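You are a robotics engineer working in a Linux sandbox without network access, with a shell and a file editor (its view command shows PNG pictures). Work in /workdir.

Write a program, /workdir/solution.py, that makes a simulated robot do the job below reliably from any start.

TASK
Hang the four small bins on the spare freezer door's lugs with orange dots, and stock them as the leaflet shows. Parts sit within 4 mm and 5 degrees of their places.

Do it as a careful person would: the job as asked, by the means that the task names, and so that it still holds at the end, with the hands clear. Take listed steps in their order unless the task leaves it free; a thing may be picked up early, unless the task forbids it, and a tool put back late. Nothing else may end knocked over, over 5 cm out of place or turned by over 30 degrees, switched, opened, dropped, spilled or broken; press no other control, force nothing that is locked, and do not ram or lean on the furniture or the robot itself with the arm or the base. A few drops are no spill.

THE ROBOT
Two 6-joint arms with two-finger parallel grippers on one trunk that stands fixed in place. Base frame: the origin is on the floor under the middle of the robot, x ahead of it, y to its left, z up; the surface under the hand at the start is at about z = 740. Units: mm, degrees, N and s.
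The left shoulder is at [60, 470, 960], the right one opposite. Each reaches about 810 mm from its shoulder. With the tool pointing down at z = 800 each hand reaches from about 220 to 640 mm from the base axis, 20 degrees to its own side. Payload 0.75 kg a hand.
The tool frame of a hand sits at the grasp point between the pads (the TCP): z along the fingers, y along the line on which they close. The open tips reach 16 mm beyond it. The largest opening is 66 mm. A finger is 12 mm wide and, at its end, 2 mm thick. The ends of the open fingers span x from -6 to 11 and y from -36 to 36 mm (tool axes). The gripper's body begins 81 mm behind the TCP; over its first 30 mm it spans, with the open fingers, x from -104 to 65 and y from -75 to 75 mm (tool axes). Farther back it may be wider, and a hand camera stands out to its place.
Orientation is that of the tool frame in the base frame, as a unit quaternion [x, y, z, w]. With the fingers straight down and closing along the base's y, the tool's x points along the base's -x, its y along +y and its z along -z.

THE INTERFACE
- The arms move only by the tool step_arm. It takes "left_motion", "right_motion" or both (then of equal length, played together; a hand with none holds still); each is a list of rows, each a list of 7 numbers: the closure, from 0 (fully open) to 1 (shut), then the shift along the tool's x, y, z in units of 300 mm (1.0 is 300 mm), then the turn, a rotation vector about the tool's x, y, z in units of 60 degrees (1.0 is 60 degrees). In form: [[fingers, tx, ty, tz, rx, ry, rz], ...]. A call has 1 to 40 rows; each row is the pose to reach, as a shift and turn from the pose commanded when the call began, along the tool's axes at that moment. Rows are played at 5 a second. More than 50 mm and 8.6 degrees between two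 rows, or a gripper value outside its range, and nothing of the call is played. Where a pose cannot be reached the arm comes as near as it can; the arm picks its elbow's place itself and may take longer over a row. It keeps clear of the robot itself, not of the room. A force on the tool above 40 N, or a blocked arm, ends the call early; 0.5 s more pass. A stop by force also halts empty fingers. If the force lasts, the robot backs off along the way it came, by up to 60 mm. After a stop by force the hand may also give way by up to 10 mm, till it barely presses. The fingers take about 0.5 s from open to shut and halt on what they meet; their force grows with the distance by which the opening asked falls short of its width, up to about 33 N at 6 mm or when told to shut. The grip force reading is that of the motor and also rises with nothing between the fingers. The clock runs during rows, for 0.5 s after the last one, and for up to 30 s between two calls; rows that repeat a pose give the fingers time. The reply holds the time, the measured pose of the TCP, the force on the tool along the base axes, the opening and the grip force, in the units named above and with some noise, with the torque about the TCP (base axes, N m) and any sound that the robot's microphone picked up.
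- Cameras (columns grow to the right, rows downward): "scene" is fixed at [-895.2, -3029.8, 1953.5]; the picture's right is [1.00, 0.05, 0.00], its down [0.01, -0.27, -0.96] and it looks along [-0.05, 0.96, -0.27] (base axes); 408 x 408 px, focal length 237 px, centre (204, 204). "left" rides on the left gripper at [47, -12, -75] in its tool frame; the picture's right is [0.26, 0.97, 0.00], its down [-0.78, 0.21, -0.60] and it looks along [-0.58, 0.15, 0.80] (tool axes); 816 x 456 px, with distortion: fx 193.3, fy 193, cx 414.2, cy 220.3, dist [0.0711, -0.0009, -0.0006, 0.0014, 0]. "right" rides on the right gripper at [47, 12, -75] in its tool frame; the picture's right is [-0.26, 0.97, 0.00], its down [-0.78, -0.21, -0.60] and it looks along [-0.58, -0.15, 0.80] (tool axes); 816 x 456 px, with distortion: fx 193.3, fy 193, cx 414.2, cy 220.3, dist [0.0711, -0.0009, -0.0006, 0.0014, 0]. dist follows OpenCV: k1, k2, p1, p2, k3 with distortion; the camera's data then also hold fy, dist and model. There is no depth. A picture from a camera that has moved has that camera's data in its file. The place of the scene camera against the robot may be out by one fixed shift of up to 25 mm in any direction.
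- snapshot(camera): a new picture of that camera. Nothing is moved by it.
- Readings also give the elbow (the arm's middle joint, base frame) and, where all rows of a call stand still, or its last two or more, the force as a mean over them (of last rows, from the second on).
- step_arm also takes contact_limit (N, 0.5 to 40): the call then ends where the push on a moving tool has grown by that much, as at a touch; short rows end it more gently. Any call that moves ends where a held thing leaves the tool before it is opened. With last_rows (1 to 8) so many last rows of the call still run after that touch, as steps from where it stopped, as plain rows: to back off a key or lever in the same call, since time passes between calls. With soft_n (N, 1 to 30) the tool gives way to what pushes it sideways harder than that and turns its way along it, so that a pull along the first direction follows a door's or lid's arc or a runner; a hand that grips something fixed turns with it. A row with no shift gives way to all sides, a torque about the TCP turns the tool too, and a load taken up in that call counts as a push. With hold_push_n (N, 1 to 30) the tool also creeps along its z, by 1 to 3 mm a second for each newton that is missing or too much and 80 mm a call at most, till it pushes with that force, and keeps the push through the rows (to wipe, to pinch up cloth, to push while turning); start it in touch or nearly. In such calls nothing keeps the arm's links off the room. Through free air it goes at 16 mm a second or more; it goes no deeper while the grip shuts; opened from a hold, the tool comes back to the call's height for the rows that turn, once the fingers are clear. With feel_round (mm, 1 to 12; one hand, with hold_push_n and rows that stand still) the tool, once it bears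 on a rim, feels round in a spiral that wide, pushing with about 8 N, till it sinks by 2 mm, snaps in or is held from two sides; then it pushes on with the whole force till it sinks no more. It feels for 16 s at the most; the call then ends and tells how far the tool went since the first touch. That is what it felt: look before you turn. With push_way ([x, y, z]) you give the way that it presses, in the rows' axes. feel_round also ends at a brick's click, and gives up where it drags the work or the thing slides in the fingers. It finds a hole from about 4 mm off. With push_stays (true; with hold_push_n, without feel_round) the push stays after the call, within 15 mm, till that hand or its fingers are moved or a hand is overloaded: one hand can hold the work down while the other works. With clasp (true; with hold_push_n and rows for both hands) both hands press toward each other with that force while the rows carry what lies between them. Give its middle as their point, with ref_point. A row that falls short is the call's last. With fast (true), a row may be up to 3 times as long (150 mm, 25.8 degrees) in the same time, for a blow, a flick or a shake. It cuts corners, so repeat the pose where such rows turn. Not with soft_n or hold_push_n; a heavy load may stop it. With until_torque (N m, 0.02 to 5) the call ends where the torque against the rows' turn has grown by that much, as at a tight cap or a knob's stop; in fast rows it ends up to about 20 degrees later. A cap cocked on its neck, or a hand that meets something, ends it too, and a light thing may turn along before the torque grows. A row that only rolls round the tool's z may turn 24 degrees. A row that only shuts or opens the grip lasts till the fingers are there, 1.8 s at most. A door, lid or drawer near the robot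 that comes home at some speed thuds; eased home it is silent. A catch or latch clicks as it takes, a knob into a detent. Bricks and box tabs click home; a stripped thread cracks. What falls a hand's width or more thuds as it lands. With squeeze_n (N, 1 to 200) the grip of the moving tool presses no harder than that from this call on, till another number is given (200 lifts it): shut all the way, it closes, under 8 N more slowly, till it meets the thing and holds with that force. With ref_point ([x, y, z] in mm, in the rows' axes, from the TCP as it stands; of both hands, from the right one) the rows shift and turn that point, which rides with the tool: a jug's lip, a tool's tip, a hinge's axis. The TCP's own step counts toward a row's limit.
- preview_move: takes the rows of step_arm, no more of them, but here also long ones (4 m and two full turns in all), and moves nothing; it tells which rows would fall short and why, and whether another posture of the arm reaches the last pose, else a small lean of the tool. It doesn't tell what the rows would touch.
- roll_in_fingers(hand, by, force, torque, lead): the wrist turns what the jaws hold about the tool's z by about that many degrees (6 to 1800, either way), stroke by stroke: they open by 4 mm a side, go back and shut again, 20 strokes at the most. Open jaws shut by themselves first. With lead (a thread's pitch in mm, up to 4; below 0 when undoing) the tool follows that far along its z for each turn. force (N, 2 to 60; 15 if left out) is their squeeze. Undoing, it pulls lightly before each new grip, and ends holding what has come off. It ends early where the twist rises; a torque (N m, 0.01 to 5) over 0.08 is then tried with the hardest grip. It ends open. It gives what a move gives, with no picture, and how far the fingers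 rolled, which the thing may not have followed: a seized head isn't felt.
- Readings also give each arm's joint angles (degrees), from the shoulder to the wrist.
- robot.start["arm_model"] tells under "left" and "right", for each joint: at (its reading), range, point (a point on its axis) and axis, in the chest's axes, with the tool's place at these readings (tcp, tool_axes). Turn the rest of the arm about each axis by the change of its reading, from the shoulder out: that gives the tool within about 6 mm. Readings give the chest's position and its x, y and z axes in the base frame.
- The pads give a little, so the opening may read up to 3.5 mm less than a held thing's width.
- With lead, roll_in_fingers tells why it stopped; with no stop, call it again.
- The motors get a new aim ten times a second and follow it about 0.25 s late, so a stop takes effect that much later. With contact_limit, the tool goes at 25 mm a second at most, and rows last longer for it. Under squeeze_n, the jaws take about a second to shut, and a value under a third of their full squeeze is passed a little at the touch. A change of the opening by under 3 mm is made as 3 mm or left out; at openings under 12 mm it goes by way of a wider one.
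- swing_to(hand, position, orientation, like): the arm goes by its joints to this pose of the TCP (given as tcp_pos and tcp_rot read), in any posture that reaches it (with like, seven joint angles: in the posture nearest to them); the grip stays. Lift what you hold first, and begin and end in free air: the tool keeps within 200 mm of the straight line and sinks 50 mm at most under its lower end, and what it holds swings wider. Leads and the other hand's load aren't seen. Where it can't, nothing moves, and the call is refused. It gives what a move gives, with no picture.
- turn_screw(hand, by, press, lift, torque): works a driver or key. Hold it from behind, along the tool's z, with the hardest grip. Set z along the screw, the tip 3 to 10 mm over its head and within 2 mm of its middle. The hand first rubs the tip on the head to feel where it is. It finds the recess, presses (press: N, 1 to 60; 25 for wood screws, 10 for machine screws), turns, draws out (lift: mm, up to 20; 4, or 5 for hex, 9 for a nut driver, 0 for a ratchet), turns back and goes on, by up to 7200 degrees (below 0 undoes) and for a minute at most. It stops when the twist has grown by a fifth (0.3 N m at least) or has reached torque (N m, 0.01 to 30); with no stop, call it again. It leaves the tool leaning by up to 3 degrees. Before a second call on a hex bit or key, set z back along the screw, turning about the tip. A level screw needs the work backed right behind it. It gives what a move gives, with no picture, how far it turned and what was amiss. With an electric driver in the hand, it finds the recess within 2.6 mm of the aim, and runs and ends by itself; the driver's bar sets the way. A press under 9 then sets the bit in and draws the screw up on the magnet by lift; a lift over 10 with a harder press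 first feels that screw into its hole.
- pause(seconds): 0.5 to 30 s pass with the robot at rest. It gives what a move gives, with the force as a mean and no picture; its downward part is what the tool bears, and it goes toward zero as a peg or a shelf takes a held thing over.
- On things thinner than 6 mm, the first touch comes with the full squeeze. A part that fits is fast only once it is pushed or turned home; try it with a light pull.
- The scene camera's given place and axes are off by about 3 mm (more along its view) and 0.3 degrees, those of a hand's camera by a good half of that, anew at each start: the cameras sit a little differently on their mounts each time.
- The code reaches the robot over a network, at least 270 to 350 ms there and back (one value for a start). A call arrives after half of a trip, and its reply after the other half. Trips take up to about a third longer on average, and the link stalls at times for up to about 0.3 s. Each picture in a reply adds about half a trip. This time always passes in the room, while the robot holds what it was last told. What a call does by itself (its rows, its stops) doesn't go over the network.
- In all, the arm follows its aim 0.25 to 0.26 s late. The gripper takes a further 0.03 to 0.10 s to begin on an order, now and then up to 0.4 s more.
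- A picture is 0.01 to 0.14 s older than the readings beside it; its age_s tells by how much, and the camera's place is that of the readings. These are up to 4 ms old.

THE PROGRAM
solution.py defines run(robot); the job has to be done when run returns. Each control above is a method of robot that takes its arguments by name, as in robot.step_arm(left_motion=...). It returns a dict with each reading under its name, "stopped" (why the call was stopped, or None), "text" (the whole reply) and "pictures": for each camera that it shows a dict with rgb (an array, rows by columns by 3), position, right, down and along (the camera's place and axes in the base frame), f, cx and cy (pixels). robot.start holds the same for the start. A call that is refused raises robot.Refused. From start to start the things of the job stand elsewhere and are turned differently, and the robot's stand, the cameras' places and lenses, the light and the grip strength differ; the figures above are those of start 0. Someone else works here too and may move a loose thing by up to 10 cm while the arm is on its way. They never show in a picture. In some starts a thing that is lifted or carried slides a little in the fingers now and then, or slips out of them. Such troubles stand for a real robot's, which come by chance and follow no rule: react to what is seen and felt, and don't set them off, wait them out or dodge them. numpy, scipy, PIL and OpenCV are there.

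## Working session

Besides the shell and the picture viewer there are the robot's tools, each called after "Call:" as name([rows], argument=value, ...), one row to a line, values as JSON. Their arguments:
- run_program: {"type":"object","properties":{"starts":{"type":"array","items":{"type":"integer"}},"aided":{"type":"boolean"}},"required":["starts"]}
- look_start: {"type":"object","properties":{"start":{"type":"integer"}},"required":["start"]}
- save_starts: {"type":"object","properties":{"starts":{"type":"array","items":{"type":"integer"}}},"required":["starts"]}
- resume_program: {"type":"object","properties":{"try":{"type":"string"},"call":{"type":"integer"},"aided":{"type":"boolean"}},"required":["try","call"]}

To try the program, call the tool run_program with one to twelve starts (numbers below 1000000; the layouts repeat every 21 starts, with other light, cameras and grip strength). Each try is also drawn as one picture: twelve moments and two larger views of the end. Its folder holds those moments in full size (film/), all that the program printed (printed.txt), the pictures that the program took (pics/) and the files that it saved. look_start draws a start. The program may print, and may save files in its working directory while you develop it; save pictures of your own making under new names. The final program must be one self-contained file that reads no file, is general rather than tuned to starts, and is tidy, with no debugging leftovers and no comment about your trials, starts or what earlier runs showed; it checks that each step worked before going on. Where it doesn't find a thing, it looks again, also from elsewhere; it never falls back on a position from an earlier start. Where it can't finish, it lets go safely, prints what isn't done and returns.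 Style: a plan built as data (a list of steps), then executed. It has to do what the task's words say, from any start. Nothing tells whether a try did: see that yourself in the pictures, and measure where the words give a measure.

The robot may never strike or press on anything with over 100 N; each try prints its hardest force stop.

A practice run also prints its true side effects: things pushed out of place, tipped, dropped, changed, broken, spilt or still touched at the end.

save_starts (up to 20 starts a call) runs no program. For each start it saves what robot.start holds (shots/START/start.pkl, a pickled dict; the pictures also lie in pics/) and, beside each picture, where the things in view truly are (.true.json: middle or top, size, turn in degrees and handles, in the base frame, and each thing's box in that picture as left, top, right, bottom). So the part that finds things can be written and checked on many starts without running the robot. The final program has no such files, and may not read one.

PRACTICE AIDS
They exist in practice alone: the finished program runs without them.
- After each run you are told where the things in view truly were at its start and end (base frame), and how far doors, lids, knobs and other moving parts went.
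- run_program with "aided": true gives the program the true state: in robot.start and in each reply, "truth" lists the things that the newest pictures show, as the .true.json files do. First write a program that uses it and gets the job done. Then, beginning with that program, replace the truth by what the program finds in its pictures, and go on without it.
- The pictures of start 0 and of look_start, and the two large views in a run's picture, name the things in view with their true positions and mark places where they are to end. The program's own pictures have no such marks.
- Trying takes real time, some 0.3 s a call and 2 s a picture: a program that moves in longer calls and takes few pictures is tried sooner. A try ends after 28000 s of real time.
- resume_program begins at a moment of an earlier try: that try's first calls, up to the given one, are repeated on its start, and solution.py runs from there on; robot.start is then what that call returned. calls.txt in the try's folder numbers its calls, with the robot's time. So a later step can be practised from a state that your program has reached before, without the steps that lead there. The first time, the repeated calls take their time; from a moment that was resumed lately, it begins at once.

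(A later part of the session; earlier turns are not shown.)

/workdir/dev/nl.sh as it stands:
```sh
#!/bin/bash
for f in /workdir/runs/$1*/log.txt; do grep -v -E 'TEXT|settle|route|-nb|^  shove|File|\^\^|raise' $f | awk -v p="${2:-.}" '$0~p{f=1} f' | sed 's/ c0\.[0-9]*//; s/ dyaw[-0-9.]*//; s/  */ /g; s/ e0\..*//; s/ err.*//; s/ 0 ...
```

```bash
cd /workdir/dev; for r in ../runs/047_start*; do echo "== $r"; awk '/^# stand the left carton/{f=1} /^# hang the upper left/{f=0} f' $r/log.txt | grep -E '^#|move|down|open|check true|To stand|shove [lr]' | grep -v 'set_down' | sed 's/ c0\.[0-9]*//; s/  */ /g' | cut -c1-120; done | head -230
```

```text
== ../runs/047_start21
# stand the left carton in the lower right bin t706 call288
 move right v10.1 from[ 475. -233.] hd-14 tcp[-0. -2. 93.] z[ 0. 0. -1.] x[-0. -1. -0.]
 311 check true[414. -35. 790.] yaw0 tilt0/0 err[-0.1 0.3 0.7] dyaw-0.2 tilt0.0 e0.88 n58 op63.9 d0.6
 move left v-8.2 from[414. -35.] hd-0 tcp[ -4. -12. 96.] z[ 0.2 -0.4 -0.9] x[ 0.1 0.9 -0.4]
 down true[615. 50. 889.] yaw0 tilt15/7 err[0.4 0.5 0.9] dyaw0.0 tilt15.8 j3 32
 open true[631. 50. 887.] yaw0 tilt2/1 err[-15. 0.3 3.4] dyaw0.2 tilt16.0 j3 32
 348 check true[631. 50. 887.] yaw0 tilt2/1 err[0.4 0.8 0.4] dyaw-0.0 tilt2.0 e0.81 n135 op64.5 d2.5
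 shove left v-8.3 cost13.5 z [ 0.8 -0.1 -0.6] x [-0.6 0.1 -0.8] stroke [-1.6 0. -1.4]
 381 check true[627. 51. 887.] yaw0 tilt2/1 err[-0. 0.4 0.6] dyaw0.5 tilt2.5 e0.80 n106 op66.0 d2.4
# stand the right carton in the lower right bin t921 call381
 move right v-9.4 from[ 399. -233.] hd-177 tcp[-4. 12. 96.] z[ 0.2 0.4 -0.9] x[ 0.1 -0.9 -0.4]
To stand the right carton in the lower right bin: the carton sits badly in the fingers.
 406 check true[430. -34. 790.] yaw20 tilt0/0 err[-0.3 1.3 0.6] dyaw0.2 tilt0.0 e0.95 n58 op63.9 d2.3
 move right v-9.2 from[430. -33.] hd20 tcp[-4. 12. 96.] z[ 0.2 0.4 -0.9] x[ 0.1 -0.9 -0.4]
 down true[614. -35. 890.] yaw0 tilt16/9 err[-0.3 1.6 0.2] dyaw0.1 tilt15.5 j3 32
 open true[629. -35. 887.] yaw0 tilt2/1 err[-14.1 1.9 6. ] dyaw0.0 tilt15.8 j3 32
 456 check true[629. -35. 887.] yaw0 tilt2/1 err[ 1.5 2.2 -0. ] dyaw0.5 tilt2.8 e0.73 n140 op63.5 d2.8
 shove right v-4.8 cost11.0 z [ 0.8 0.1 -0.6] x [-0.6 -0.1 -0.8] stroke [-1.3 -0. -1.1]
 478 check true[629. -35. 887.] yaw0 tilt2/1 err[-0.7 -0.5 0.7] dyaw-0.3 tilt2.2 e0.80 n100 op66.0 d0.3
 shove right v-1.7 cost5.4 z [ 0.8 0.3 -0.6] x [0.5 0.2 0.8] stroke [ 0. 1.3 -1. ]
 496 check true[629. -35. 887.] yaw0 tilt2/1 err[-0.6 1.4 0.4] dyaw-0.4 tilt2.1 e0.70 n95 op65.7 d0.3
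== ../runs/047_start22
# stand the left carton in the lower right bin t520 call221
 move right v10.4 from[ 484. -243.] hd-66 tcp[-0. 6. 81.] z[ 0. 0.2 -1. ] x[-0. -1. -0.2]
 246 check true[415. -40. 790.] yaw0 tilt0/0 err[-0.7 0.1 -0.3] dyaw-0.1 tilt0.0 e0.86 n58 op63.8 d2.1
 move left v-6.0 from[414. -40.] hd-0 tcp[ -4. -12. 96.] z[ 0.2 -0.4 -0.9] x[ 0.1 0.9 -0.4]
 down true[615. 49. 890.] yaw-1 tilt16/8 err[-1.2 0.6 -0.1] dyaw1.1 tilt15.5 j3 33
 open true[630. 50. 887.] yaw-1 tilt2/1 err[-16.5 0.2 2.5] dyaw1.2 tilt15.2 j3 33
 291 check true[630. 50. 887.] yaw-1 tilt2/1 err[ 0.4 -0.1 0.2] dyaw0.6 tilt2.1 e0.78 n131 op63.8 d2.1
 shove left v-5.8 cost13.3 z [ 0.8 -0.1 -0.6] x [-0.6 0.1 -0.8] stroke [-1.2 0. -1. ]
 324 check true[627. 52. 887.] yaw1 tilt2/1 err[0.5 0.5 0.2] dyaw-0.1 tilt2.2 e0.75 n80 op66.1 d0.3
# stand the right carton in the lower right bin t759 call324
 move right v11.1 from[ 399. -233.] hd3 tcp[-0. -2. 80.] z[ 0. 0. -1.] x[-0. -1. -0.]
 344 check true[ 417. -109. 790.] yaw-1 tilt0/0 err[-0.6 0.5 -0.1] dyaw0.4 tilt0.0 e0.86 n58 op63.5 d2.1
 move left v-5.6 from[ 416. -108.] hd-1 tcp[-4. 14. 96.] z[ 0.2 -0.7 -0.7] x[ 0.2 0.7 -0.7]
 down true[616. -32. 891.] yaw-1 tilt22/10 err[ 0.1 -1. 0.5] dyaw0.3 tilt21.8 j3 22
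 open true[636. -31. 887.] yaw-1 tilt2/2 err[-18.1 -2.4 12.1] dyaw0.4 tilt22.2 j3 17
 389 check true[636. -31. 887.] yaw-1 tilt2/2 err[-0. -0.1 0. ] dyaw-0.1 tilt2.1 e0.86 n101 op63.8 d3.0
To stand the right carton in the lower right bin: no fingertip reaches the carton.
To stand the right carton in the lower right bin: no fingertip reaches the carton.
To stand the right carton in the lower right bin: no fingertip reaches the carton.
To stand the right carton in the lower right bin: no fingertip reaches the carton.
== ../runs/047_start23
# stand the left carton in the lower right bin t828 call329
 move right v10.8 from[ 489. -233.] hd-61 tcp[-0. -2. 80.] z[ 0. 0. -1.] x[-0. -1. -0.]
 353 check true[418. -29. 790.] yaw0 tilt0/0 err[0. 0. 0.6] dyaw0.2 tilt0.0 e0.91 n58 op63.8 d4.5
 move left v-5.8 from[418. -29.] hd0 tcp[ -4. -12. 96.] z[ 0.2 -0.4 -0.9] x[ 0.1 0.9 -0.4]
To stand the left carton in the lower right bin: the carton sits badly in the fingers.
 386 check true[523. 193. 790.] yaw0 tilt0/0 err[-0.4 0.1 0.7] dyaw-0.5 tilt0.0 e0.92 n69 op63.6 d2.7
 move left v-6.5 from[523. 193.] hd-0 tcp[ -4. -12. 96.] z[ 0.2 -0.4 -0.9] x[ 0.1 0.9 -0.4]
 down true[615. 52. 891.] yaw-1 tilt15/8 err[ 0.4 -0.7 0.6] dyaw0.8 tilt15.2 j3 31
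 open true[624. 52. 887.] yaw-4 tilt2/1 err[-8.5 -0.7 4.7] dyaw3.7 tilt15.1 j3 30
 463 check true[624. 52. 887.] yaw-4 tilt2/1 err[-0. 0.1 0.1] dyaw0.3 tilt2.0 e0.68 n130 op64.3 d5.7
 shove left v4.3 cost2.3 z [ 0.7 0. -0.7] x [0.7 0. 0.7] stroke [ 4.3 -0.3 0. ]
 shove right v2.2 cost3.7 z [ 0.7 0.4 -0.6] x [0.5 0.3 0.8] stroke [ 4.3 -0.3 0. ]
 482 check true[627. 51. 887.] yaw-1 tilt2/1 err[-0.1 0.6 0.1] dyaw-0.1 tilt2.2 e0.68 n151 op65.7 d0.4
# stand the right carton in the lower right bin t1205 call482
 move right v11.3 from[ 400. -232.] hd3 tcp[-0. -2. 80.] z[ 0. 0. -1.] x[-0. -1. -0.]
 501 check true[ 416. -127. 790.] yaw0 tilt0/0 err[0.3 0.6 0.1] dyaw-0.1 tilt0.0 e0.91 n58 op63.8 d2.2
 move left v-6.1 from[ 416. -126.] hd-0 tcp[-4. 14. 96.] z[ 0.2 -0.7 -0.7] x[ 0.2 0.7 -0.7]
 down true[614. -34. 891.] yaw-1 tilt15/8 err[ 0.1 -1.3 0.6] dyaw0.8 tilt15.1 j3 28
 open true[624. -33. 887.] yaw-2 tilt2/1 err[-9.5 -3. 5.9] dyaw1.9 tilt15.1 j3 28
 530 check true[624. -33. 887.] yaw-2 tilt2/1 err[-1.2 0.3 0.7] dyaw-0.4 tilt1.9 e0.83 n81 op63.7 d6.5
 shove left v2.6 cost3.7 z [ 0.7 -0.4 -0.6] x [ 0.5 -0.3 0.8] stroke [ 4.9 -0.2 0. ]
 shove right v3.9 cost2.4 z [ 0.6 0.1 -0.8] x [0.8 0.1 0.6] stroke [ 4.9 -0.2 0. ]
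 549 check true[628. -34. 887.] yaw0 tilt2/1 err[-0.5 0.8 0.2] dyaw-0.2 tilt1.9 e0.81 n149 op65.9 d0.2
== ../runs/047_start24
# stand the left carton in the lower right bin t493 call213
 move right v10.8 from[ 488. -201.] hd-85 tcp[-0. -2. 80.] z[ 0. 0. -1.] x[-0. -1. -0.]
 233 check true[409. -45. 790.] yaw0 tilt0/0 err[-0.4 0.2 0.4] dyaw-0.1 tilt0.0 e0.90 n58 op63.7 d2.8
 move left v-2.9 from[409. -45.] hd-0 tcp[-4. -9. 96.] z[ 0.2 -0.3 -0.9] x[ 0.1 1. -0.3]
 down true[613. 52. 891.] yaw0 tilt15/9 err[ 0.6 -0.1 0.3] dyaw-0.0 tilt15.3 j3 27
 open true[622. 52. 887.] yaw-1 tilt2/1 err[-8.8 -1.3 4.5] dyaw1.0 tilt15.3 j3 28
 302 check true[622. 52. 887.] yaw-1 tilt2/1 err[ 0.2 0.3 -0.4] dyaw0.6 tilt1.8 e0.63 n140 op63.8 d7.4
 shove left v2.9 cost2.1 z [ 0.6 0. -0.8] x [0.8 0. 0.6] stroke [ 5.9 -0. 0. ]
 shove right v0.9 cost3.7 z [ 0.7 0.4 -0.6] x [0.5 0.3 0.8] stroke [ 5.9 -0. 0. ]
 320 check true[626. 52. 887.] yaw0 tilt2/1 err[ 1.4 -0.1 -0.2] dyaw0.0 tilt3.0 e0.84 n149 op66.0 d1.0
# stand the right carton in the lower right bin t732 call320
 move right v11.3 from[ 395. -246.] hd4 tcp[-0. -2. 80.] z[ 0. 0. -1.] x[-0. -1. -0.]
 343 check true[ 407. -142. 790.] yaw0 tilt0/0 err[-0.3 0.5 0.4] dyaw0.1 tilt0.0 e0.86 n58 op63.7 d0.8
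 move left v-1.0 from[ 407. -142.] hd0 tcp[-4. 14. 96.] z[ 0.2 -0.7 -0.7] x[ 0.2 0.7 -0.7]
To stand the right carton in the lower right bin: the carton does not go down.
 431 check true[407. -21. 790.] yaw-21 tilt0/0 err[ 1.1 -0.6 -0.1] dyaw1.3 tilt0.0 e0.60 n94 op63.7 d2.1
 move left v-2.8 from[407. -21.] hd-21 tcp[-4. 9. 96.] z[ 0.2 -0.7 -0.7] x[ 0.2 0.7 -0.7]
 down true[614. -32. 892.] yaw-1 tilt15/9 err[ 0. -1.4 0.4] dyaw1.0 tilt15.2 j3 27
 open true[624. -32. 887.] yaw1 tilt2/1 err[-10.3 -3.2 8. ] dyaw-0.8 tilt15.2 j3 27
 493 check true[624. -32. 887.] yaw1 tilt2/1 err[ 5. -2.4 0. ] dyaw-1.0 tilt0.0 FAILED op64.4 
To stand the right carton in the lower right bin: the carton is not where it should be.
 shove left v1.1 cost3.5 z [ 0.7 -0.4 -0.6] x [ 0.6 -0.3 0.8] stroke [4.9 0.1 0. ]
 shove right v2.3 cost2.4 z [ 0.6 0.1 -0.8] x [0.8 0.1 0.6] stroke [4.9 0.1 0. ]
To stand the right carton in the lower right bin: the carton is not where it should be.
 shove left v5.1 cost3.5 z [ 0.7 -0.4 -0.6] x [ 0.6 -0.3 0.8] stroke [7.1 0.2 0. ]
 shove right v6.2 cost2.4 z [ 0.6 0.1 -0.8] x [0.8 0.1 0.6] stroke [7.1 0.2 0. ]
To stand the right carton in the lower right bin: the carton is not where it should be.
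 shove left v5.4 cost3.5 z [ 0.7 -0.4 -0.6] x [ 0.6 -0.3 0.8] stroke [7.6 0. 0. ]
 shove right v6.5 cost2.4 z [ 0.6 0.1 -0.8] x [0.8 0.1 0.6] stroke [7.6 0. 0. ]
To stand the right carton in the lower right bin: the carton is not where it should be.
== ../runs/047_start25
# stand the left carton in the lower right bin t527 call215
 move right v10.9 from[ 611. -202.] hd151 tcp[-0. -3. 82.] z[ 0. -0.3 -0.9] x[-0. 0.9 -0.3]
 239 check true[414. -33. 790.] yaw0 tilt0/0 err[0.1 1.3 0.2] dyaw0.3 tilt0.0 e0.94 n107 op63.7 d0.7
 move left v-1.9 from[414. -32.] hd0 tcp[-4. -9. 96.] z[ 0.2 -0.3 -0.9] x[ 0.1 1. -0.3]
 down true[616. 52. 894.] yaw0 tilt20/8 err[-0.7 -0.8 0.4] dyaw-0.0 tilt20.2 j3 29
 open true[637. 51. 887.] yaw2 tilt2/2 err[-19.5 -1.4 8.3] dyaw-1.8 tilt20.8 j3 29
 292 check true[637. 51. 887.] yaw2 tilt2/2 err[-0.1 0.6 0.4] dyaw-0.0 tilt2.1 e0.77 n142 op64.5 d2.1
 shove left v-19.7 cost14.5 z [ 0.9 0. -0.5] x [-0.5 0. -0.9] stroke [-4. -0.1 -3.3]
 323 check true[630. 52. 887.] yaw2 tilt2/1 err[ 0.4 -0.2 0.5] dyaw-0.8 tilt2.7 e0.78 n102 op65.9 d2.8
 shove left v-2.9 cost10.5 z [ 0.8 -0.1 -0.6] x [-0.6 0.1 -0.8] stroke [-1.4 -0. -1.2]
 350 check true[626. 54. 887.] yaw2 tilt2/1 err[ 0.1 -0. 0.3] dyaw0.5 tilt2.2 e0.78 n92 op65.5 d1.1
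 shove left v-0.3 cost5.4 z [ 0.7 -0.2 -0.7] x [ 0.7 -0.2 0.7] stroke [ 0.1 -1.8 -1.5]
 378 check true[626. 50. 887.] yaw1 tilt2/1 err[ 0.3 1.1 -0. ] dyaw0.2 tilt2.3 e0.88 n55 op65.7 d0.7
# stand the right carton in the lower right bin t890 call378
 move right v11.3 from[ 399. -233.] hd3 tcp[-0. -2. 80.] z[ 0. 0. -1.] x[-0. -1. -0.]
 397 check true[ 415. -128. 790.] yaw0 tilt0/0 err[ 0.2 0.7 -0. ] dyaw0.2 tilt0.0 e0.92 n58 op63.8 d0.6
 move left v-0.1 from[ 415. -127.] hd0 tcp[-4. 13. 96.] z[ 0.2 -0.6 -0.7] x[ 0.2 0.8 -0.6]
 down true[616. -30. 890.] yaw0 tilt15/8 err[ 0. -1.8 0.4] dyaw0.2 tilt15.3 j3 30
 open true[630. -30. 887.] yaw0 tilt2/1 err[-13.2 -3.6 7.4] dyaw0.3 tilt15.6 j3 30
 455 check true[630. -30. 887.] yaw0 tilt2/1 err[-0.1 0.2 0.1] dyaw0.0 tilt2.1 e0.82 n84 op64.1 d4.3
 shove right v-6.9 cost14.5 z [ 0.8 0.1 -0.5] x [-0.5 -0.1 -0.9] stroke [-2. -0. -1.7]
 489 check true[629. -31. 887.] yaw0 tilt2/1 err[-1.1 0.1 0.4] dyaw-0.6 tilt2.8 e0.80 n108 op65.5 d1.3
To stand the right carton in the lower right bin: no fingertip reaches the carton.
To stand the right carton in the lower right bin: no fingertip reaches the carton.
To stand the right carton in the lower right bin: no fingertip reaches the carton.
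== ../runs/047_start26
# stand the left carton in the lower right bin t629 call250
 move right v8.5 from[ 508. -202.] hd-8 tcp[-3. -2. 94.] z[ 0.3 0. -1. ] x[-0. -1. -0.]
 271 check true[426. -31. 790.] yaw0 tilt0/0 err[-0.1 -0.3 0.9] dyaw0.2 tilt0.0 e0.93 n58 op64.0 d2.2
 move left v-6.7 from[426. -31.] hd0 tcp[ -4. -12. 96.] z[ 0.2 -0.4 -0.9] x[ 0.1 0.9 -0.4]
 down true[616. 49. 891.] yaw0 tilt16/8 err[-1. -0.1 -0.1] dyaw0.4 tilt15.6 j3 35
 open true[630. 49. 887.] yaw0 tilt2/1 err[-14.7 0.2 3.8] dyaw0.2 tilt15.7 j3 35
 315 check true[630. 49. 887.] yaw0 tilt2/1 err[ 0.1 -0.3 -0.4] dyaw0.3 tilt2.5 e0.79 n131 op63.7 d2.5
 shove left v-6.0 cost13.5 z [ 0.8 -0.1 -0.6] x [-0.6 0.1 -0.8] stroke [-1.1 -0. -1. ]
 348 check true[628. 50. 887.] yaw1 tilt2/1 err[-0.2 -0.1 0.3] dyaw0.1 tilt2.5 e0.76 n98 op65.9 d2.0
# stand the right carton in the lower right bin t858 call348
 move right v-10.3 from[ 399. -233.] hd-177 tcp[-4. 12. 96.] z[ 0.2 0.4 -0.9] x[ 0.1 -0.9 -0.4]
 down true[617. -36. 890.] yaw0 tilt16/9 err[-1.4 -0.2 0.7] dyaw0.3 tilt14.9 j3 31
 open true[633. -36. 887.] yaw0 tilt2/2 err[-17.2 -0.1 6.9] dyaw0.0 tilt14.9 j3 30
 399 check true[633. -36. 887.] yaw0 tilt2/2 err[-1.1 -0.7 1.1] dyaw-0.1 tilt1.6 e0.73 n135 op64.5 d3.9
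 shove right v-7.3 cost11.0 z [ 0.8 0.1 -0.6] x [-0.6 -0.1 -0.8] stroke [-2.1 0. -1.8]
 421 check true[627. -38. 887.] yaw-1 tilt2/1 err[0.6 0.1 0.3] dyaw0.3 tilt2.5 e0.91 n110 op65.9 d0.6
 shove right v-2.5 cost5.8 z [ 0.9 0.3 -0.3] x [0.3 0.1 0.9] stroke [ 0. 1.5 -1.2]
 446 check true[627. -36. 887.] yaw0 tilt2/1 err[0.6 0.5 0. ] dyaw-0.2 tilt2.4 e0.55 n129 op65.9 d0.3
== ../runs/047_start27
# stand the left carton in the lower right bin t544 call223
 move right v10.7 from[ 501. -229.] hd-87 tcp[-0. -2. 80.] z[ 0. 0. -1.] x[-0. -1. -0.]
 244 check true[411. -44. 790.] yaw0 tilt0/0 err[0.1 0.3 0.4] dyaw-0.0 tilt0.0 e0.92 n58 op64.0 d1.0
 move left v-6.9 from[411. -44.] hd-0 tcp[ -4. -12. 96.] z[ 0.2 -0.4 -0.9] x[ 0.1 0.9 -0.4]
 down true[614. 51. 891.] yaw0 tilt16/9 err[-0.5 0.8 -0.5] dyaw0.2 tilt15.7 j3 33
 open true[622. 52. 887.] yaw-2 tilt2/1 err[-7.8 -0.8 7.8] dyaw2.2 tilt15.8 j3 32
 298 check true[622. 52. 887.] yaw-2 tilt2/1 err[-0.4 1. -0.4] dyaw-0.3 tilt1.7 e0.60 n134 op64.0 d7.9
 shove left v2.3 cost2.3 z [ 0.7 0. -0.7] x [0.7 0. 0.7] stroke [ 6.3 -0.2 0. ]
 shove right v-0.3 cost3.7 z [ 0.7 0.4 -0.6] x [0.5 0.3 0.8] stroke [ 6.3 -0.2 0. ]
 314 check true[626. 51. 887.] yaw1 tilt2/1 err[0.3 1. 0.3] dyaw-0.3 tilt1.8 e0.67 n150 op65.8 d0.5
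# stand the right carton in the lower right bin t756 call314
 move right v-10.9 from[ 398. -244.] hd-176 tcp[-4. 12. 96.] z[ 0.2 0.4 -0.9] x[ 0.1 -0.9 -0.4]
 down true[615. -34. 894.] yaw0 tilt16/8 err[-0.5 0.8 -0.2] dyaw0.1 tilt15.6 j3 28
 open true[631. -34. 887.] yaw0 tilt2/1 err[-14.2 1.4 14. ] dyaw0.0 tilt16.3 j3 26
 364 check true[631. -34. 887.] yaw0 tilt2/1 err[-1.7 0.1 0.4] dyaw0.1 tilt1.4 e0.76 n130 op64.4 d1.4
 shove left v2.7 cost2.4 z [ 0.6 -0.1 -0.8] x [ 0.8 -0.1 0.6] stroke [2.7 0. 0. ]
 shove right v0.6 cost3.7 z [ 0.7 0.4 -0.6] x [0.5 0.3 0.8] stroke [2.7 0. 0. ]
 379 check true[626. 51. 887.] yaw1 tilt2/1 err[0.6 0.6 0.2] dyaw-0.5 tilt2.1 e0.81 n148 op65.8 d0.9
== ../runs/047_start28
# stand the left carton in the lower right bin t534 call224
 move right v9.5 from[ 398. -218.] hd70 tcp[-0. -1. 93.] z[ 0. 0.2 -1. ] x[-0. 1. 0.2]
 242 check true[397. -57. 790.] yaw0 tilt0/0 err[-0.7 -0.2 0.5] dyaw-0.2 tilt0.0 e0.95 n58 op63.8 d1.8
 move left v-2.2 from[396. -57.] hd-0 tcp[-4. -9. 96.] z[ 0.2 -0.3 -0.9] x[ 0.1 1. -0.3]
 down true[616. 49. 889.] yaw0 tilt16/8 err[-1.4 0.7 0.6] dyaw-0.0 tilt15.2 j3 38
 open true[631. 49. 887.] yaw0 tilt2/1 err[-17.4 1.9 5.5] dyaw0.1 tilt14.9 j3 37
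 291 check true[631. 49. 887.] yaw0 tilt2/1 err[ 0.5 -0.4 -0.3] dyaw-0.4 tilt2.7 e0.76 n150 op63.9 d3.3
 shove left v-5.7 cost13.3 z [ 0.8 -0.1 -0.6] x [-0.6 0.1 -0.8] stroke [-1.9 0. -1.6]
 314 check true[628. 50. 887.] yaw0 tilt2/1 err[-0. 0.1 0.3] dyaw-0.1 tilt2.1 e0.78 n104 op65.7 d0.7
# stand the right carton in the lower right bin t739 call314
 move right v10.6 from[ 488. -199.] hd8 tcp[-0. 2. 93.] z[ 0. 0. -1.] x[-0. 1. -0.]
To stand the right carton in the lower right bin: the right arm was stopped: stopped in row 10 (right hand): the held th
 move right v10.7 from[ 484. -199.] hd8 tcp[-0. 2. 93.] z[ 0. 0. -1.] x[-0. 1. -0.]
To stand the right carton in the lower right bin: the right arm was stopped: stopped in row 6 (right hand): the held thi
 move right v10.6 from[ 474. -189.] hd17 tcp[-0. 2. 93.] z[ 0. 0. -1.] x[-0. 1. -0.]
 390 check true[ 423. -132. 790.] yaw1 tilt0/0 err[0.3 0.6 0.2] dyaw-0.3 tilt0.0 e0.90 n58 op63.8 d1.6
 move left v-0.3 from[ 423. -131.] hd1 tcp[-4. 14. 96.] z[ 0.2 -0.7 -0.7] x[ 0.2 0.7 -0.7]
 down true[615. -32. 890.] yaw0 tilt15/9 err[-0.9 -1.2 0.4] dyaw-0.4 tilt14.9 j3 34
 open true[628. -32. 887.] yaw-1 tilt2/1 err[-14.3 -2.1 4.7] dyaw0.7 tilt14.8 j3 34
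 424 check true[628. -32. 887.] yaw-1 tilt2/1 err[-0.6 0.7 0.3] dyaw0.2 tilt1.7 e0.84 n93 op63.8 d2.5
== ../runs/047_start29
# stand the left carton in the lower right bin t612 call258
 move right v11.1 from[ 499. -209.] hd-2 tcp[-0. -2. 80.] z[ 0. 0. -1.] x[-0. -1. -0.]
 279 check true[416. -31. 790.] yaw0 tilt0/0 err[-0.4 0.7 0. ] dyaw-0.0 tilt0.0 e0.90 n58 op63.7 d1.8
 move left v-2.6 from[416. -30.] hd-0 tcp[-4. -9. 96.] z[ 0.2 -0.3 -0.9] x[ 0.1 1. -0.3]
 down true[615. 50. 890.] yaw-1 tilt15/9 err[-1.8 1. 0.3] dyaw0.5 tilt14.8 j3 35
 open true[631. 50. 887.] yaw-1 tilt2/1 err[-16.5 -0.4 4.6] dyaw0.6 tilt15.2 j3 35
 309 check true[631. 50. 887.] yaw-1 tilt2/1 err[ 0.1 0.1 -0. ] dyaw0.2 tilt3.4 e0.56 n149 op63.7 d3.4
 shove left v-4.7 cost13.2 z [ 0.8 -0.1 -0.6] x [-0.6 0.1 -0.8] stroke [-1.5 0. -1.3]
 332 check true[627. 52. 887.] yaw1 tilt2/1 err[0.4 0.4 0. ] dyaw-0.3 tilt2.3 e0.78 n106 op65.9 d0.4
 shove left v6.9 cost2.0 z [ 0.5 -0.4 -0.8] x [ 0.6 -0.5 0.6] stroke [-3.7 -0.5 0. ]
 349 check true[626. 166. 845.] yaw59 tilt2/3 err[-0.3 0.2 -1.8] dyaw0.0 tilt1.6 e0.73 n52 op65.9 d2.6
# stand the right carton in the lower right bin t842 call349
 move right v11.3 from[ 399. -233.] hd3 tcp[-0. -2. 80.] z[ 0. 0. -1.] x[-0. -1. -0.]
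 369 check true[ 416. -128. 790.] yaw0 tilt0/0 err[0.1 0.7 0. ] dyaw0.1 tilt0.0 e0.90 n58 op63.7 d1.7
 move left v-0.8 from[ 416. -127.] hd0 tcp[-4. 14. 96.] z[ 0.2 -0.7 -0.7] x[ 0.2 0.7 -0.7]
 down true[617. -32. 890.] yaw-1 tilt16/9 err[-0.6 -0.6 -0.3] dyaw0.7 tilt15.9 j3 29
 open true[623. -32. 888.] yaw0 tilt8/5 err[-6.2 -0.6 2.8] dyaw-0.2 tilt16.0 j3 29
 424 check true[628. -32. 887.] yaw0 tilt2/1 err[-0.6 -0.2 -0.9] dyaw-1.0 tilt1.6 e0.51 n90 op63.4 d2.2
== ../runs/047_start30
# stand the left carton in the lower right bin t584 call247
 move right v8.3 from[ 488. -207.] hd-4 tcp[-3. -2. 94.] z[ 0.3 0. -1. ] x[-0. -1. -0.]
 266 check true[421. -26. 790.] yaw0 tilt0/0 err[0.1 0.4 0.8] dyaw0.0 tilt0.0 e0.92 n58 op64.3 d1.0
 move left v-2.6 from[421. -26.] hd0 tcp[-4. -5. 96.] z[ 0.2 -0.3 -0.9] x[ 0.1 1. -0.2]
 down true[614. 50. 890.] yaw0 tilt19/8 err[0.9 0.1 0.5] dyaw-0.0 tilt19.0 j3 33
 open true[632. 51. 887.] yaw0 tilt2/2 err[-15.4 -1.6 9.8] dyaw0.1 tilt19.6 j3 32
 303 check true[632. 51. 887.] yaw0 tilt2/2 err[ 1.3 -0.1 0.4] dyaw0.2 tilt2.2 e0.74 n149 op64.3 d2.2
 shove left v-8.1 cost13.5 z [ 0.8 -0.1 -0.6] x [-0.6 0.1 -0.8] stroke [-2.5 -0. -2.1]
 327 check true[627. 52. 887.] yaw0 tilt2/1 err[0.2 0.6 0.1] dyaw0.4 tilt2.4 e0.87 n108 op65.8 d1.5
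 shove left v-0.9 cost5.3 z [ 0.7 -0.3 -0.6] x [ 0.6 -0.2 0.8] stroke [ 0. -1.3 -1.1]
 348 check true[627. 52. 887.] yaw0 tilt2/1 err[ 1.5 -1. 1.1] dyaw0.8 tilt2.6 e0.84 n60 op65.6 d1.4
 shove left v5.7 cost2.0 z [ 0.5 -0.4 -0.8] x [ 0.6 -0.5 0.6] stroke [-2.3 3.6 0. ]
 369 check true[625. 166. 845.] yaw-46 tilt2/3 err[ 0.4 -0.3 -1.4] dyaw0.0 tilt1.8 e0.76 n50 op66.0 d2.4
# stand the right carton in the lower right bin t888 call369
 move right v11.4 from[ 387. -228.] hd1 tcp[-0. -2. 80.] z[ 0. 0. -1.] x[-0. -1. -0.]
 388 check true[ 407. -146. 790.] yaw0 tilt0/0 err[0.4 0.1 0.7] dyaw-0.2 tilt0.0 e0.82 n58 op63.8 d0.7
 move left v-0.9 from[ 407. -146.] hd-0 tcp[-4. 14. 96.] z[ 0.2 -0.7 -0.7] x[ 0.2 0.7 -0.7]
 down true[614. -34. 889.] yaw0 tilt16/8 err[2.1 0.1 1.1] dyaw0.1 tilt16.1 j3 30
 open true[629. -34. 887.] yaw0 tilt2/1 err[-12.6 0.7 3.7] dyaw0.1 tilt16.3 j3 31
 461 check true[629. -34. 887.] yaw0 tilt2/1 err[0.4 1.4 0.6] dyaw-0.6 tilt1.6 e0.85 n85 op64.3 d2.1
To stand the right carton in the lower right bin: no fingertip reaches the carton.
To stand the right carton in the lower right bin: no fingertip reaches the carton.
== ../runs/047_start31
# stand the left carton in the lower right bin t827 call318
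 move right v10.1 from[ 399. -183.] hd3 tcp[-0. 3. 82.] z[ 0. 0.3 -0.9] x[-0. -0.9 -0.3]
 339 check true[415. 18. 790.] yaw0 tilt0/0 err[0.4 0.8 0.4] dyaw0.0 tilt0.0 e0.93 n94 op63.8 d1.2
 move left v6.0 from[415. 19.] hd0 tcp[-3. -7. 95.] z[ 0.3 -0.1 -1. ] x[ 0. 1. -0.1]
```

```bash
cd /workdir/dev; for r in ../runs/047_start*; do echo "== $r"; awk '/^# stand the left can/{f=1} /^# stand the left carton/{f=0} f' $r/log.txt | grep -E '^#|down true|check true\[ ?6|To stand|draw' | grep -v 'set_down' | sed 's/ c0\.[0-9]*//; s/  */ /g; s/yaw[-0-9.]* //g; s/ in the lower.*bin//' | cut -c1-100; done | head -200; grep -h '^end' ../runs/047*/log.txt | sed 's/np.float64//g; s/[()]//g'
```

```text
== ../runs/047_start21
# stand the left can t368 call147
 down true[631. 279. 845.] tilt1/2 err[-0.3 0.8 0.4] dtilt0.6 j3 72
 181 check true[630. 280. 845.] tilt1/2 err[0.1 0. 0.6] dtilt1.3 e0.68 n54 op62.0 d2.8
 draw [-3.2 -2.1 0. ] press11 calls5 made [-4.2 -1. -0.6]
 200 check true[627. 279. 845.] tilt2/2 err[-0.6 1.3 -1.3] dtilt1.1 e0.74 n49 op65.7 d1.9
# stand the middle can t493 call200
 down true[631. 221. 845.] tilt0/1 err[-0.4 1.1 1.1] dtilt0.6 j3 59
 227 check true[629. 221. 845.] tilt2/2 err[-0.4 1.1 -0.1] dtilt1.0 e0.72 n55 op59.5 d1.4
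# stand the right can t556 call227
To stand the right can: the left arm was stopped: stopped in row 6 (left hand): the held thing left 
 down true[629. 165. 846.] tilt1/1 err[-0.1 0.7 -0. ] dtilt0.3 j3 67
 288 check true[627. 164. 845.] tilt2/3 err[ 0.2 1. -0.3] dtilt1.4 e0.80 n79 op62.3 d1.6
== ../runs/047_start22
# stand the left can t280 call114
 down true[629. 278. 845.] tilt0/0 err[0.5 0.7 1.3] dtilt1.2 j3 78
 148 check true[628. 278. 845.] tilt1/0 err[-0.2 -0.4 0.6] dtilt0.7 e0.66 n54 op61.8 d1.2
# stand the middle can t360 call148
 down true[629. 223. 845.] tilt0/0 err[-0. 0.2 0.5] dtilt0.1 j3 62
 182 check true[629. 223. 845.] tilt1/0 err[-0.8 0.7 0.1] dtilt0.6 e0.59 n56 op56.0 d1.8
# stand the right can t433 call182
 down true[630. 165. 845.] tilt1/0 err[-0.5 0.4 0.3] dtilt0.5 j3 67
 221 check true[630. 165. 845.] tilt1/1 err[-0.4 0.1 -0.2] dtilt0.6 e0.85 n79 op61.8 d2.2
== ../runs/047_start23
# stand the left can t281 call113
 down true[630. 280. 845.] tilt1/1 err[ 0. -0.5 0.3] dtilt0.3 j3 68
 143 check true[629. 280. 845.] tilt2/2 err[ 1. -0.1 0. ] dtilt1.2 e0.87 n93 op62.0 d2.5
 draw [-2.8 -0.4 0. ] press11 calls3 made [-2.2 -0.5 -0.3]
 157 check true[627. 280. 845.] tilt2/2 err[-0.6 -0.1 -2.5] dtilt1.2 e0.76 n49 op65.9 d1.7
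# stand the middle can t393 call157
 down true[630. 223. 846.] tilt1/1 err[-0.7 -0.4 0.5] dtilt0.3 j3 60
 185 check true[628. 222. 845.] tilt2/2 err[-0.9 0.3 0.2] dtilt1.2 e0.62 n56 op61.9 d1.2
# stand the right can t460 call185
To stand the right can: the can is not where it should be.
To stand the right can: the can does not go down.
 down true[629. 167. 845.] tilt1/1 err[-0.2 0.3 0.4] dtilt0.4 j3 68
 329 check true[627. 166. 845.] tilt2/2 err[ 0.1 0. -0.5] dtilt1.4 e0.87 n76 op55.6 d1.4
== ../runs/047_start24
# stand the left can t272 call113
 down true[629. 280. 846.] tilt2/1 err[ 0.1 -0.5 -0.9] dtilt0.4 j3 70
 143 check true[628. 281. 845.] tilt2/2 err[ 0.5 -0.3 -0.5] dtilt1.7 e0.86 n92 op62.1 d1.7
# stand the middle can t342 call143
 down true[630. 225. 846.] tilt0/0 err[-1. -0.4 0.1] dtilt0.3 j3 63
 176 check true[628. 225. 845.] tilt2/2 err[-1.3 -0.5 -0.5] dtilt1.2 e0.61 n56 op58.8 d1.9
# stand the right can t411 call176
 down true[629. 166. 845.] tilt0/1 err[0.2 0.2 0.6] dtilt0.1 j3 68
 213 check true[628. 165. 845.] tilt2/2 err[ 0. 0.7 -0.7] dtilt1.5 e0.83 n78 op61.6 d1.5
== ../runs/047_start25
# stand the left can t260 call103
 down true[630. 277. 845.] tilt1/2 err[ 0.8 1. -0.5] dtilt0.6 j3 72
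 133 check true[630. 278. 845.] tilt1/2 err[-0. 0.8 -0.1] dtilt1.0 e0.79 n92 op62.2 d2.5
 draw [-3.1 -0.1 0. ] press11 calls3 made [-2.7 -0.2 0.4]
 152 check true[628. 278. 845.] tilt2/2 err[-0.9 1. -1.8] dtilt0.9 e0.74 n51 op65.9 d1.1
# stand the middle can t381 call152
 down true[631. 222. 845.] tilt1/1 err[-1. 0.1 0.4] dtilt1.5 j3 64
 186 check true[629. 222. 845.] tilt2/2 err[-1. 0.2 -0.3] dtilt1.1 e0.68 n55 op61.5 d1.1
# stand the right can t457 call186
 down true[630. 166. 845.] tilt1/1 err[-0.2 0.3 0.7] dtilt0.4 j3 70
 215 check true[628. 165. 845.] tilt2/2 err[ 0.3 0.4 -0.5] dtilt1.6 e0.84 n75 op61.5 d1.6
== ../runs/047_start26
# stand the left can t350 call134
 down true[629. 278. 846.] tilt1/1 err[-0.3 0.3 -1.4] dtilt0.6 j3 66
 164 check true[628. 279. 845.] tilt2/2 err[-0.1 -0.1 -0.6] dtilt1.4 e0.84 n93 op62.1 d1.4
# stand the middle can t421 call164
 down true[631. 221. 845.] tilt1/1 err[-1.2 -0.1 0.9] dtilt0.5 j3 60
 192 check true[628. 220. 845.] tilt2/2 err[-0.8 0.4 -0.5] dtilt1.1 e0.63 n56 op62.1 d1.5
# stand the right can t486 call192
 down true[629. 165. 845.] tilt0/1 err[-0.2 -0.1 0.6] dtilt0.4 j3 64
 230 check true[628. 165. 845.] tilt2/2 err[-0.2 -0.3 -0.6] dtilt1.4 e0.86 n73 op62.4 d1.4
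 draw [-0.4 3.1 0. ] press11 calls8 made [0.5 5. 0.3]
 250 check true[627. 224. 845.] tilt2/3 err[-1.2 -1.1 -1.9] dtilt0.8 e0.93 n40 op65.9 d2.4
== ../runs/047_start27
# stand the left can t275 call112
 down true[631. 278. 845.] tilt0/0 err[-0.6 0.6 0.4] dtilt0.3 j3 72
 141 check true[630. 278. 845.] tilt2/2 err[-0.8 -0.2 0.1] dtilt1.3 e0.75 n55 op62.1 d2.3
# stand the middle can t344 call141
 down true[631. 223. 845.] tilt1/1 err[-1. 0.1 0.4] dtilt0.2 j3 60
 166 check true[629. 223. 845.] tilt2/2 err[-0.7 -0.5 -0.1] dtilt1.0 e0.66 n56 op56.2 d1.0
# stand the right can t402 call166
 down true[631. 165. 845.] tilt1/1 err[-1.3 1.2 0.1] dtilt0.4 j3 66
 223 check true[629. 165. 845.] tilt2/2 err[-0.6 0.9 -0.4] dtilt1.3 e0.88 n75 op61.6 d1.3
== ../runs/047_start28
# stand the left can t268 call111
 down true[629. 277. 845.] tilt1/1 err[1.5 1.5 1.6] dtilt0.5 j3 81
 142 check true[628. 277. 845.] tilt1/1 err[-0.3 -0.4 0.3] dtilt1.0 e0.62 n54 op62.2 d1.9
# stand the middle can t340 call142
 down true[630. 222. 846.] tilt1/1 err[-0.5 0.3 0.2] dtilt0.4 j3 65
 168 check true[630. 222. 845.] tilt1/2 err[-1.4 -0.3 0. ] dtilt0.4 e0.67 n56 op55.9 d1.2
# stand the right can t397 call168
 down true[629. 165. 845.] tilt0/0 err[-0.9 0.8 0.7] dtilt0.2 j3 69
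 224 check true[627. 165. 845.] tilt1/1 err[-0.2 0.1 -0.3] dtilt0.8 e0.89 n75 op55.5 d0.8
== ../runs/047_start29
# stand the left can t268 call111
 down true[632. 279. 845.] tilt2/2 err[-1.3 0.2 0. ] dtilt0.3 j3 81
 148 check true[632. 280. 845.] tilt1/1 err[-0.9 -0.2 0.3] dtilt0.4 e0.68 n54 op61.9 d3.8
 draw [-4.8 -2.4 0. ] press11 calls6 made [-4.9 -2.9 0.8]
 166 check true[627. 278. 845.] tilt2/2 err[-1.2 1. -1.8] dtilt0.4 e0.77 n49 op65.9 d2.9
# stand the middle can t399 call166
 down true[632. 222. 846.] tilt0/1 err[-1.3 0.1 -0.1] dtilt0.2 j3 64
 192 check true[630. 222. 845.] tilt2/2 err[-0.5 0.1 -0.3] dtilt1.2 e0.66 n56 op56.2 d2.0
# stand the right can t460 call192
 down true[631. 166. 845.] tilt1/1 err[-0.5 0.4 0.2] dtilt0.6 j3 69
 224 check true[630. 166. 845.] tilt2/2 err[-0.3 -0. -0.6] dtilt1.6 e0.88 n75 op61.6 d2.3
 draw [-2.9 0.5 0. ] press11 calls3 made [-3.2 0.8 0.5]
 238 check true[626. 223. 845.] tilt2/3 err[-0.9 0.5 -1.6] dtilt1.1 e0.88 n40 op65.9 d3.3
 258 check true[628. 222. 845.] tilt2/3 err[ 0.1 0.7 -2.1] dtilt1.9 e0.75 n66 op65.9 d0.9
== ../runs/047_start30
# stand the left can t283 call116
 down true[628. 279. 845.] tilt1/1 err[0.2 0.1 1.3] dtilt1.3 j3 77
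 149 check true[627. 280. 845.] tilt2/2 err[-1.1 -0.3 -0.7] dtilt1.0 e0.67 n55 op62.2 d1.8
# stand the middle can t360 call149
 down true[632. 222. 846.] tilt1/1 err[-1.1 -0.2 0.3] dtilt0.1 j3 62
 174 check true[631. 222. 845.] tilt2/2 err[-1.8 -0.3 -0.8] dtilt0.8 e0.70 n55 op62.2 d2.2
# stand the right can t417 call174
 down true[630. 166. 847.] tilt1/1 err[ 0.7 0.8 -0.5] dtilt0.5 j3 75
 214 check true[628. 165. 845.] tilt2/3 err[ 1. 0.2 -0.3] dtilt1.7 e0.83 n72 op62.2 d1.9
 draw [-3.6 2.1 0. ] press11 calls3 made [-5.7 3.5 -0.4]
 229 check true[624. 225. 845.] tilt2/3 err[ 0.1 -1. -0.5] dtilt0.9 e0.88 n40 op66.0 d4.6
 247 check true[627. 224. 845.] tilt2/2 err[ 1.3 -0.8 -0.5] dtilt1.6 e0.75 n67 op66.0 d0.4
== ../runs/047_start31
# stand the left can t435 call159
 down true[630. 329. 845.] tilt1/2 err[ 0.3 -0.4 0.8] dtilt0.5 j3 70
 186 check true[630. 329. 845.] tilt1/2 err[0.2 0.4 0.2] dtilt1.1 e0.84 n93 op62.0 d2.7
 draw [-2.8 -0.1 0. ] press11 calls3 made [-3.5 0.5 -0.3]
 202 check true[626. 330. 845.] tilt2/3 err[-0.8 0. -1.8] dtilt1.1 e0.77 n49 op66.0 d3.1
# stand the middle can t547 call202
 down true[630. 273. 846.] tilt1/1 err[-0.4 -0.5 0.3] dtilt0.9 j3 76
 245 check true[629. 272. 845.] tilt2/2 err[-1.5 -0.8 0.3] dtilt1.3 e0.64 n56 op56.1 d1.5
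# stand the right can t642 call245
 down true[630. 216. 845.] tilt1/1 err[-1.1 -0.2 0.9] dtilt0.5 j3 75
 307 check true[628. 215. 845.] tilt2/2 err[-0.5 -0.3 0. ] dtilt1.3 e0.86 n75 op62.3 d1.4
 318 check true[629. 272. 845.] tilt2/2 err[-1.2 -0.3 -2.2] dtilt1.0 e0.93 n40 op65.6 d0.2
== ../runs/047_start38
# stand the left can t266 call110
 down true[629. 276. 846.] tilt2/2 err[0.5 1.8 0.9] dtilt0.7 j3 83
 146 check true[628. 275. 845.] tilt0/0 err[ 0.9 2.2 -0. ] dtilt0.4 e0.60 n54 op61.9 d2.1
# stand the middle can t347 call146
 down true[630. 222. 845.] tilt1/1 err[-1.2 0.5 0.5] dtilt1.0 j3 66
 172 check true[629. 221. 845.] tilt1/0 err[-0.9 0.7 -0.2] dtilt0.9 e0.64 n56 op55.9 d0.9
# stand the right can t406 call172
 down true[630. 166. 845.] tilt0/0 err[-1.2 0.6 -0.1] dtilt0.3 j3 71
 205 check true[629. 166. 845.] tilt1/1 err[-2.1 -0.1 -1.1] dtilt0.6 e0.86 n76 op61.4 d1.3
 217 check true[629. 221. 845.] tilt1/1 err[-0.4 0.1 -2.5] dtilt0.5 e0.83 n45 op66.0 d0.6
end t 1675.8 door [626. 132. 740.] [[0, 4], [1, 5]] [1.3, 0.9, 1.3, 1.8, 1.6, 1.2, 1.4, 1.9, 1.6, 1.9]
end t 1473.2 door [626. 126. 740.] [[0, 4], [1, 5]] [0.7, 0.8, 1.0, 1.2, 2.1, 2.1, 8.8, 1.2, 1.5, 2.5]
end t 2090.0 door [626. 108. 740.] [[0, 4], [1, 5]] [1.0, 1.5, 1.4, 1.0, 0.8, 2.2, 1.3, 0.8, 1.8, 1.1]
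end t 2036.6 door [626. 102. 740.] [[0, 4], [1, 5]] [1.2, 0.6, 1.6, 1.7, 0.9, 2.3, inf, 0.7, inf, inf]
end t 1745.5 door [626. 120. 740.] [[0, 4], [1, 5]] [0.9, 0.6, 0.9, 1.7, 0.9, 2.8, 3.2, 0.5, 2.2, 1.7]
end t 1537.2 door [626. 114. 740.] [[0, 4], [1, 5]] [1.1, 1.0, 0.7, 2.0, 0.7, 1.3, 1.2, 0.7, 2.9, 0.7]
end t 1402.4 door [626. 108. 740.] [[0, 4], [1, 5]] [1.2, 0.7, 2.3, 0.9, 1.0, 1.9, 2.4, 0.5, 1.4, 1.0]
end t 1477.7 door [626. 120. 740.] [[0, 4], [1, 5]] [1.2, 1.4, 1.9, 1.7, 0.8, 1.1, 1.9, 0.6, 1.4, 3.3]
end t 1656.9 door [626. 126. 740.] [[0, 4], [1, 5]] [0.6, 0.7, 1.7, 1.2, 1.9, 1.8, 1.3, 0.5, 1.9, 0.9]
end t 1648.7 door [626. 102. 740.] [[0, 4], [1, 5]] [1.4, 0.5, 0.7, 0.9, 2.2, 1.9, 2.8, 0.6, 0.9, 1.5]
end t 1677.5 door [626. 168. 740.] [[0, 4], [1, 5]] [1.2, 1.9, 2.5, 1.2, 1.4, 1.4, 1.9, 1.1, 0.8, 0.6]
end t 1777.2 door [626. 102. 740.] [[0, 4], [1, 5]] [0.9, 0.8, 2.1, 1.7, 0.7, 1.2, 2.3, 0.5, 1.9, 1.3]
```

```bash
cd /workdir/dev; ls ../runs/047_start38 ; ls ../runs/047_start38/film | head -20; cat ../runs/047_start38/*.txt | grep -v '^ *[0-9]' | head -5; cat ../start0/pics/000_scene.json | head -c 600; ls ../shots/0 ../shots/0/pics; cat ../shots/0/pics/*scene.true.json | head -c 2500
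```

```text
calls.txt
film
film.png
log.txt
meas.pkl
pics
printed.txt
snaps.pkl
solution.py
states.pkl
00_0s.png
01_53s.png
02_98s.png
03_184s.png
04_263s.png
05_416s.png
06_589s.png
07_869s.png
08_1016s.png
09_1259s.png
10_1477s.png
11_1777s.png
gauge [  0. -14.   0.] door [685.0, 116.0, 981.0] levels [[0, 4], [1, 5]]
 find 25 views 10 things 15s
# hang the lower left bin t121 call55
  move left v-5.7 from[503. 239.] hd0 tcp[-17. -87.  59.] z[ 0.6  0.  -0.8] x[0.8 0.  0.6]
# hang the lower right bin t195 call81
{"position": [-895.2, -3029.8, 1953.5], "right": [0.9986, 0.0526, 0.0], "down": [0.0142, -0.2702, -0.9627], "along": [-0.0507, 0.9614, -0.2706], "f": 237.3, "cx": 204.0, "cy": 204.0, "age_s": 0.06}../shots/0:
pics
start.pkl

../shots/0/pics:
000_left.json
000_left.png
000_left.true.json
000_right.json
000_right.png
000_right.true.json
000_scene.json
000_scene.png
000_scene.true.json
{"time_s": 0.0, "things": [{"name": "small door bin", "centre": [397.0, 451.0, 774.0], "size": [193.0, 84.0, 60.0], "yaw": -90.0, "tilt": 0, "foot_top_z": [744.0, 804.0]}, {"name": "small door bin", "centre": [397.0, 239.0, 774.0], "size": [193.0, 84.0, 60.0], "yaw": -90.0, "tilt": 0, "foot_top_z": [744.0, 804.0]}, {"name": "small door bin", "centre": [503.0, 451.0, 774.0], "size": [193.0, 84.0, 60.0], "yaw": -90.0, "tilt": 0, "foot_top_z": [744.0, 804.0]}, {"name": "small door bin", "centre": [503.0, 239.0, 774.0], "size": [193.0, 84.0, 60.0], "yaw": -90.0, "tilt": 0, "foot_top_z": [744.0, 804.0]}, {"name": "peach nectar can", "centre": [399.0, 35.0, 793.0], "size": [52.0, 52.0, 98.0], "yaw": -110.0, "tilt": 0, "foot_top_z": [744.0, 842.0]}, {"name": "peach nectar can", "centre": [399.0, -49.0, 793.0], "size": [52.0, 52.0, 98.0], "yaw": -85.0, "tilt": 0, "foot_top_z": [744.0, 842.0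], "box": [313, 224, 318, 232]}, {"name": "peach nectar can", "centre": [410.0, -142.0, 793.0], "size": [52.0, 52.0, 98.0], "yaw": 116.0, "tilt": 0, "foot_top_z": [744.0, 842.0]}, {"name": "lemon ice carton", "centre": [399.0, -233.0, 790.0], "size": [76.0, 42.0, 92.0], "yaw": -87.0, "tilt": 0, "foot_top_z": [744.0, 836.0], "box": [318, 229, 325, 238]}, {"name": "lemon ice carton", "centre": [475.0, -233.0, 790.0], "size": [76.0, 42.0, 92.0], "yaw": 76.0, "tilt": 0, "foot_top_z": [744.0, 836.0], "box": [325, 229, 331, 236]}, {"name": "freeze pop box", "centre": [499.0, -35.0, 793.0], "size": [158.0, 46.0, 98.0], "yaw": -88.0, "tilt": 0, "foot_top_z": [744.0, 842.0], "box": [319, 222, 328, 232]}, {"name": "blue t-shirt", "centre": [490.0, -495.0, 779.0], "corners": [[381.0, -427.0, 748.0], [462.0, -595.0, 750.0], [590.0, -559.0, 752.0], [528.0, -410.0, 754.0]], "top_z": 872.0, "own_corners": [[409.0, -490.0, 746.0], [485.0, -472.0, 745.0], [506.0, -593.0, 745.0], [429.0, -422.0, 747.0]], "lies_open": 0.17, "neck": [582.0, -548.0, 746.0], "box": [330, 235, 351, 247]}, {"name": "white tub", "centre": [481.0, -505.0, 777.0], "size": [300.0, 230.0, 75.0], "yaw": -90.0, "tilt": 0, "foot_top_z": [740.0, 815.0], "box": [323, 236, 356, 253]}]}
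```

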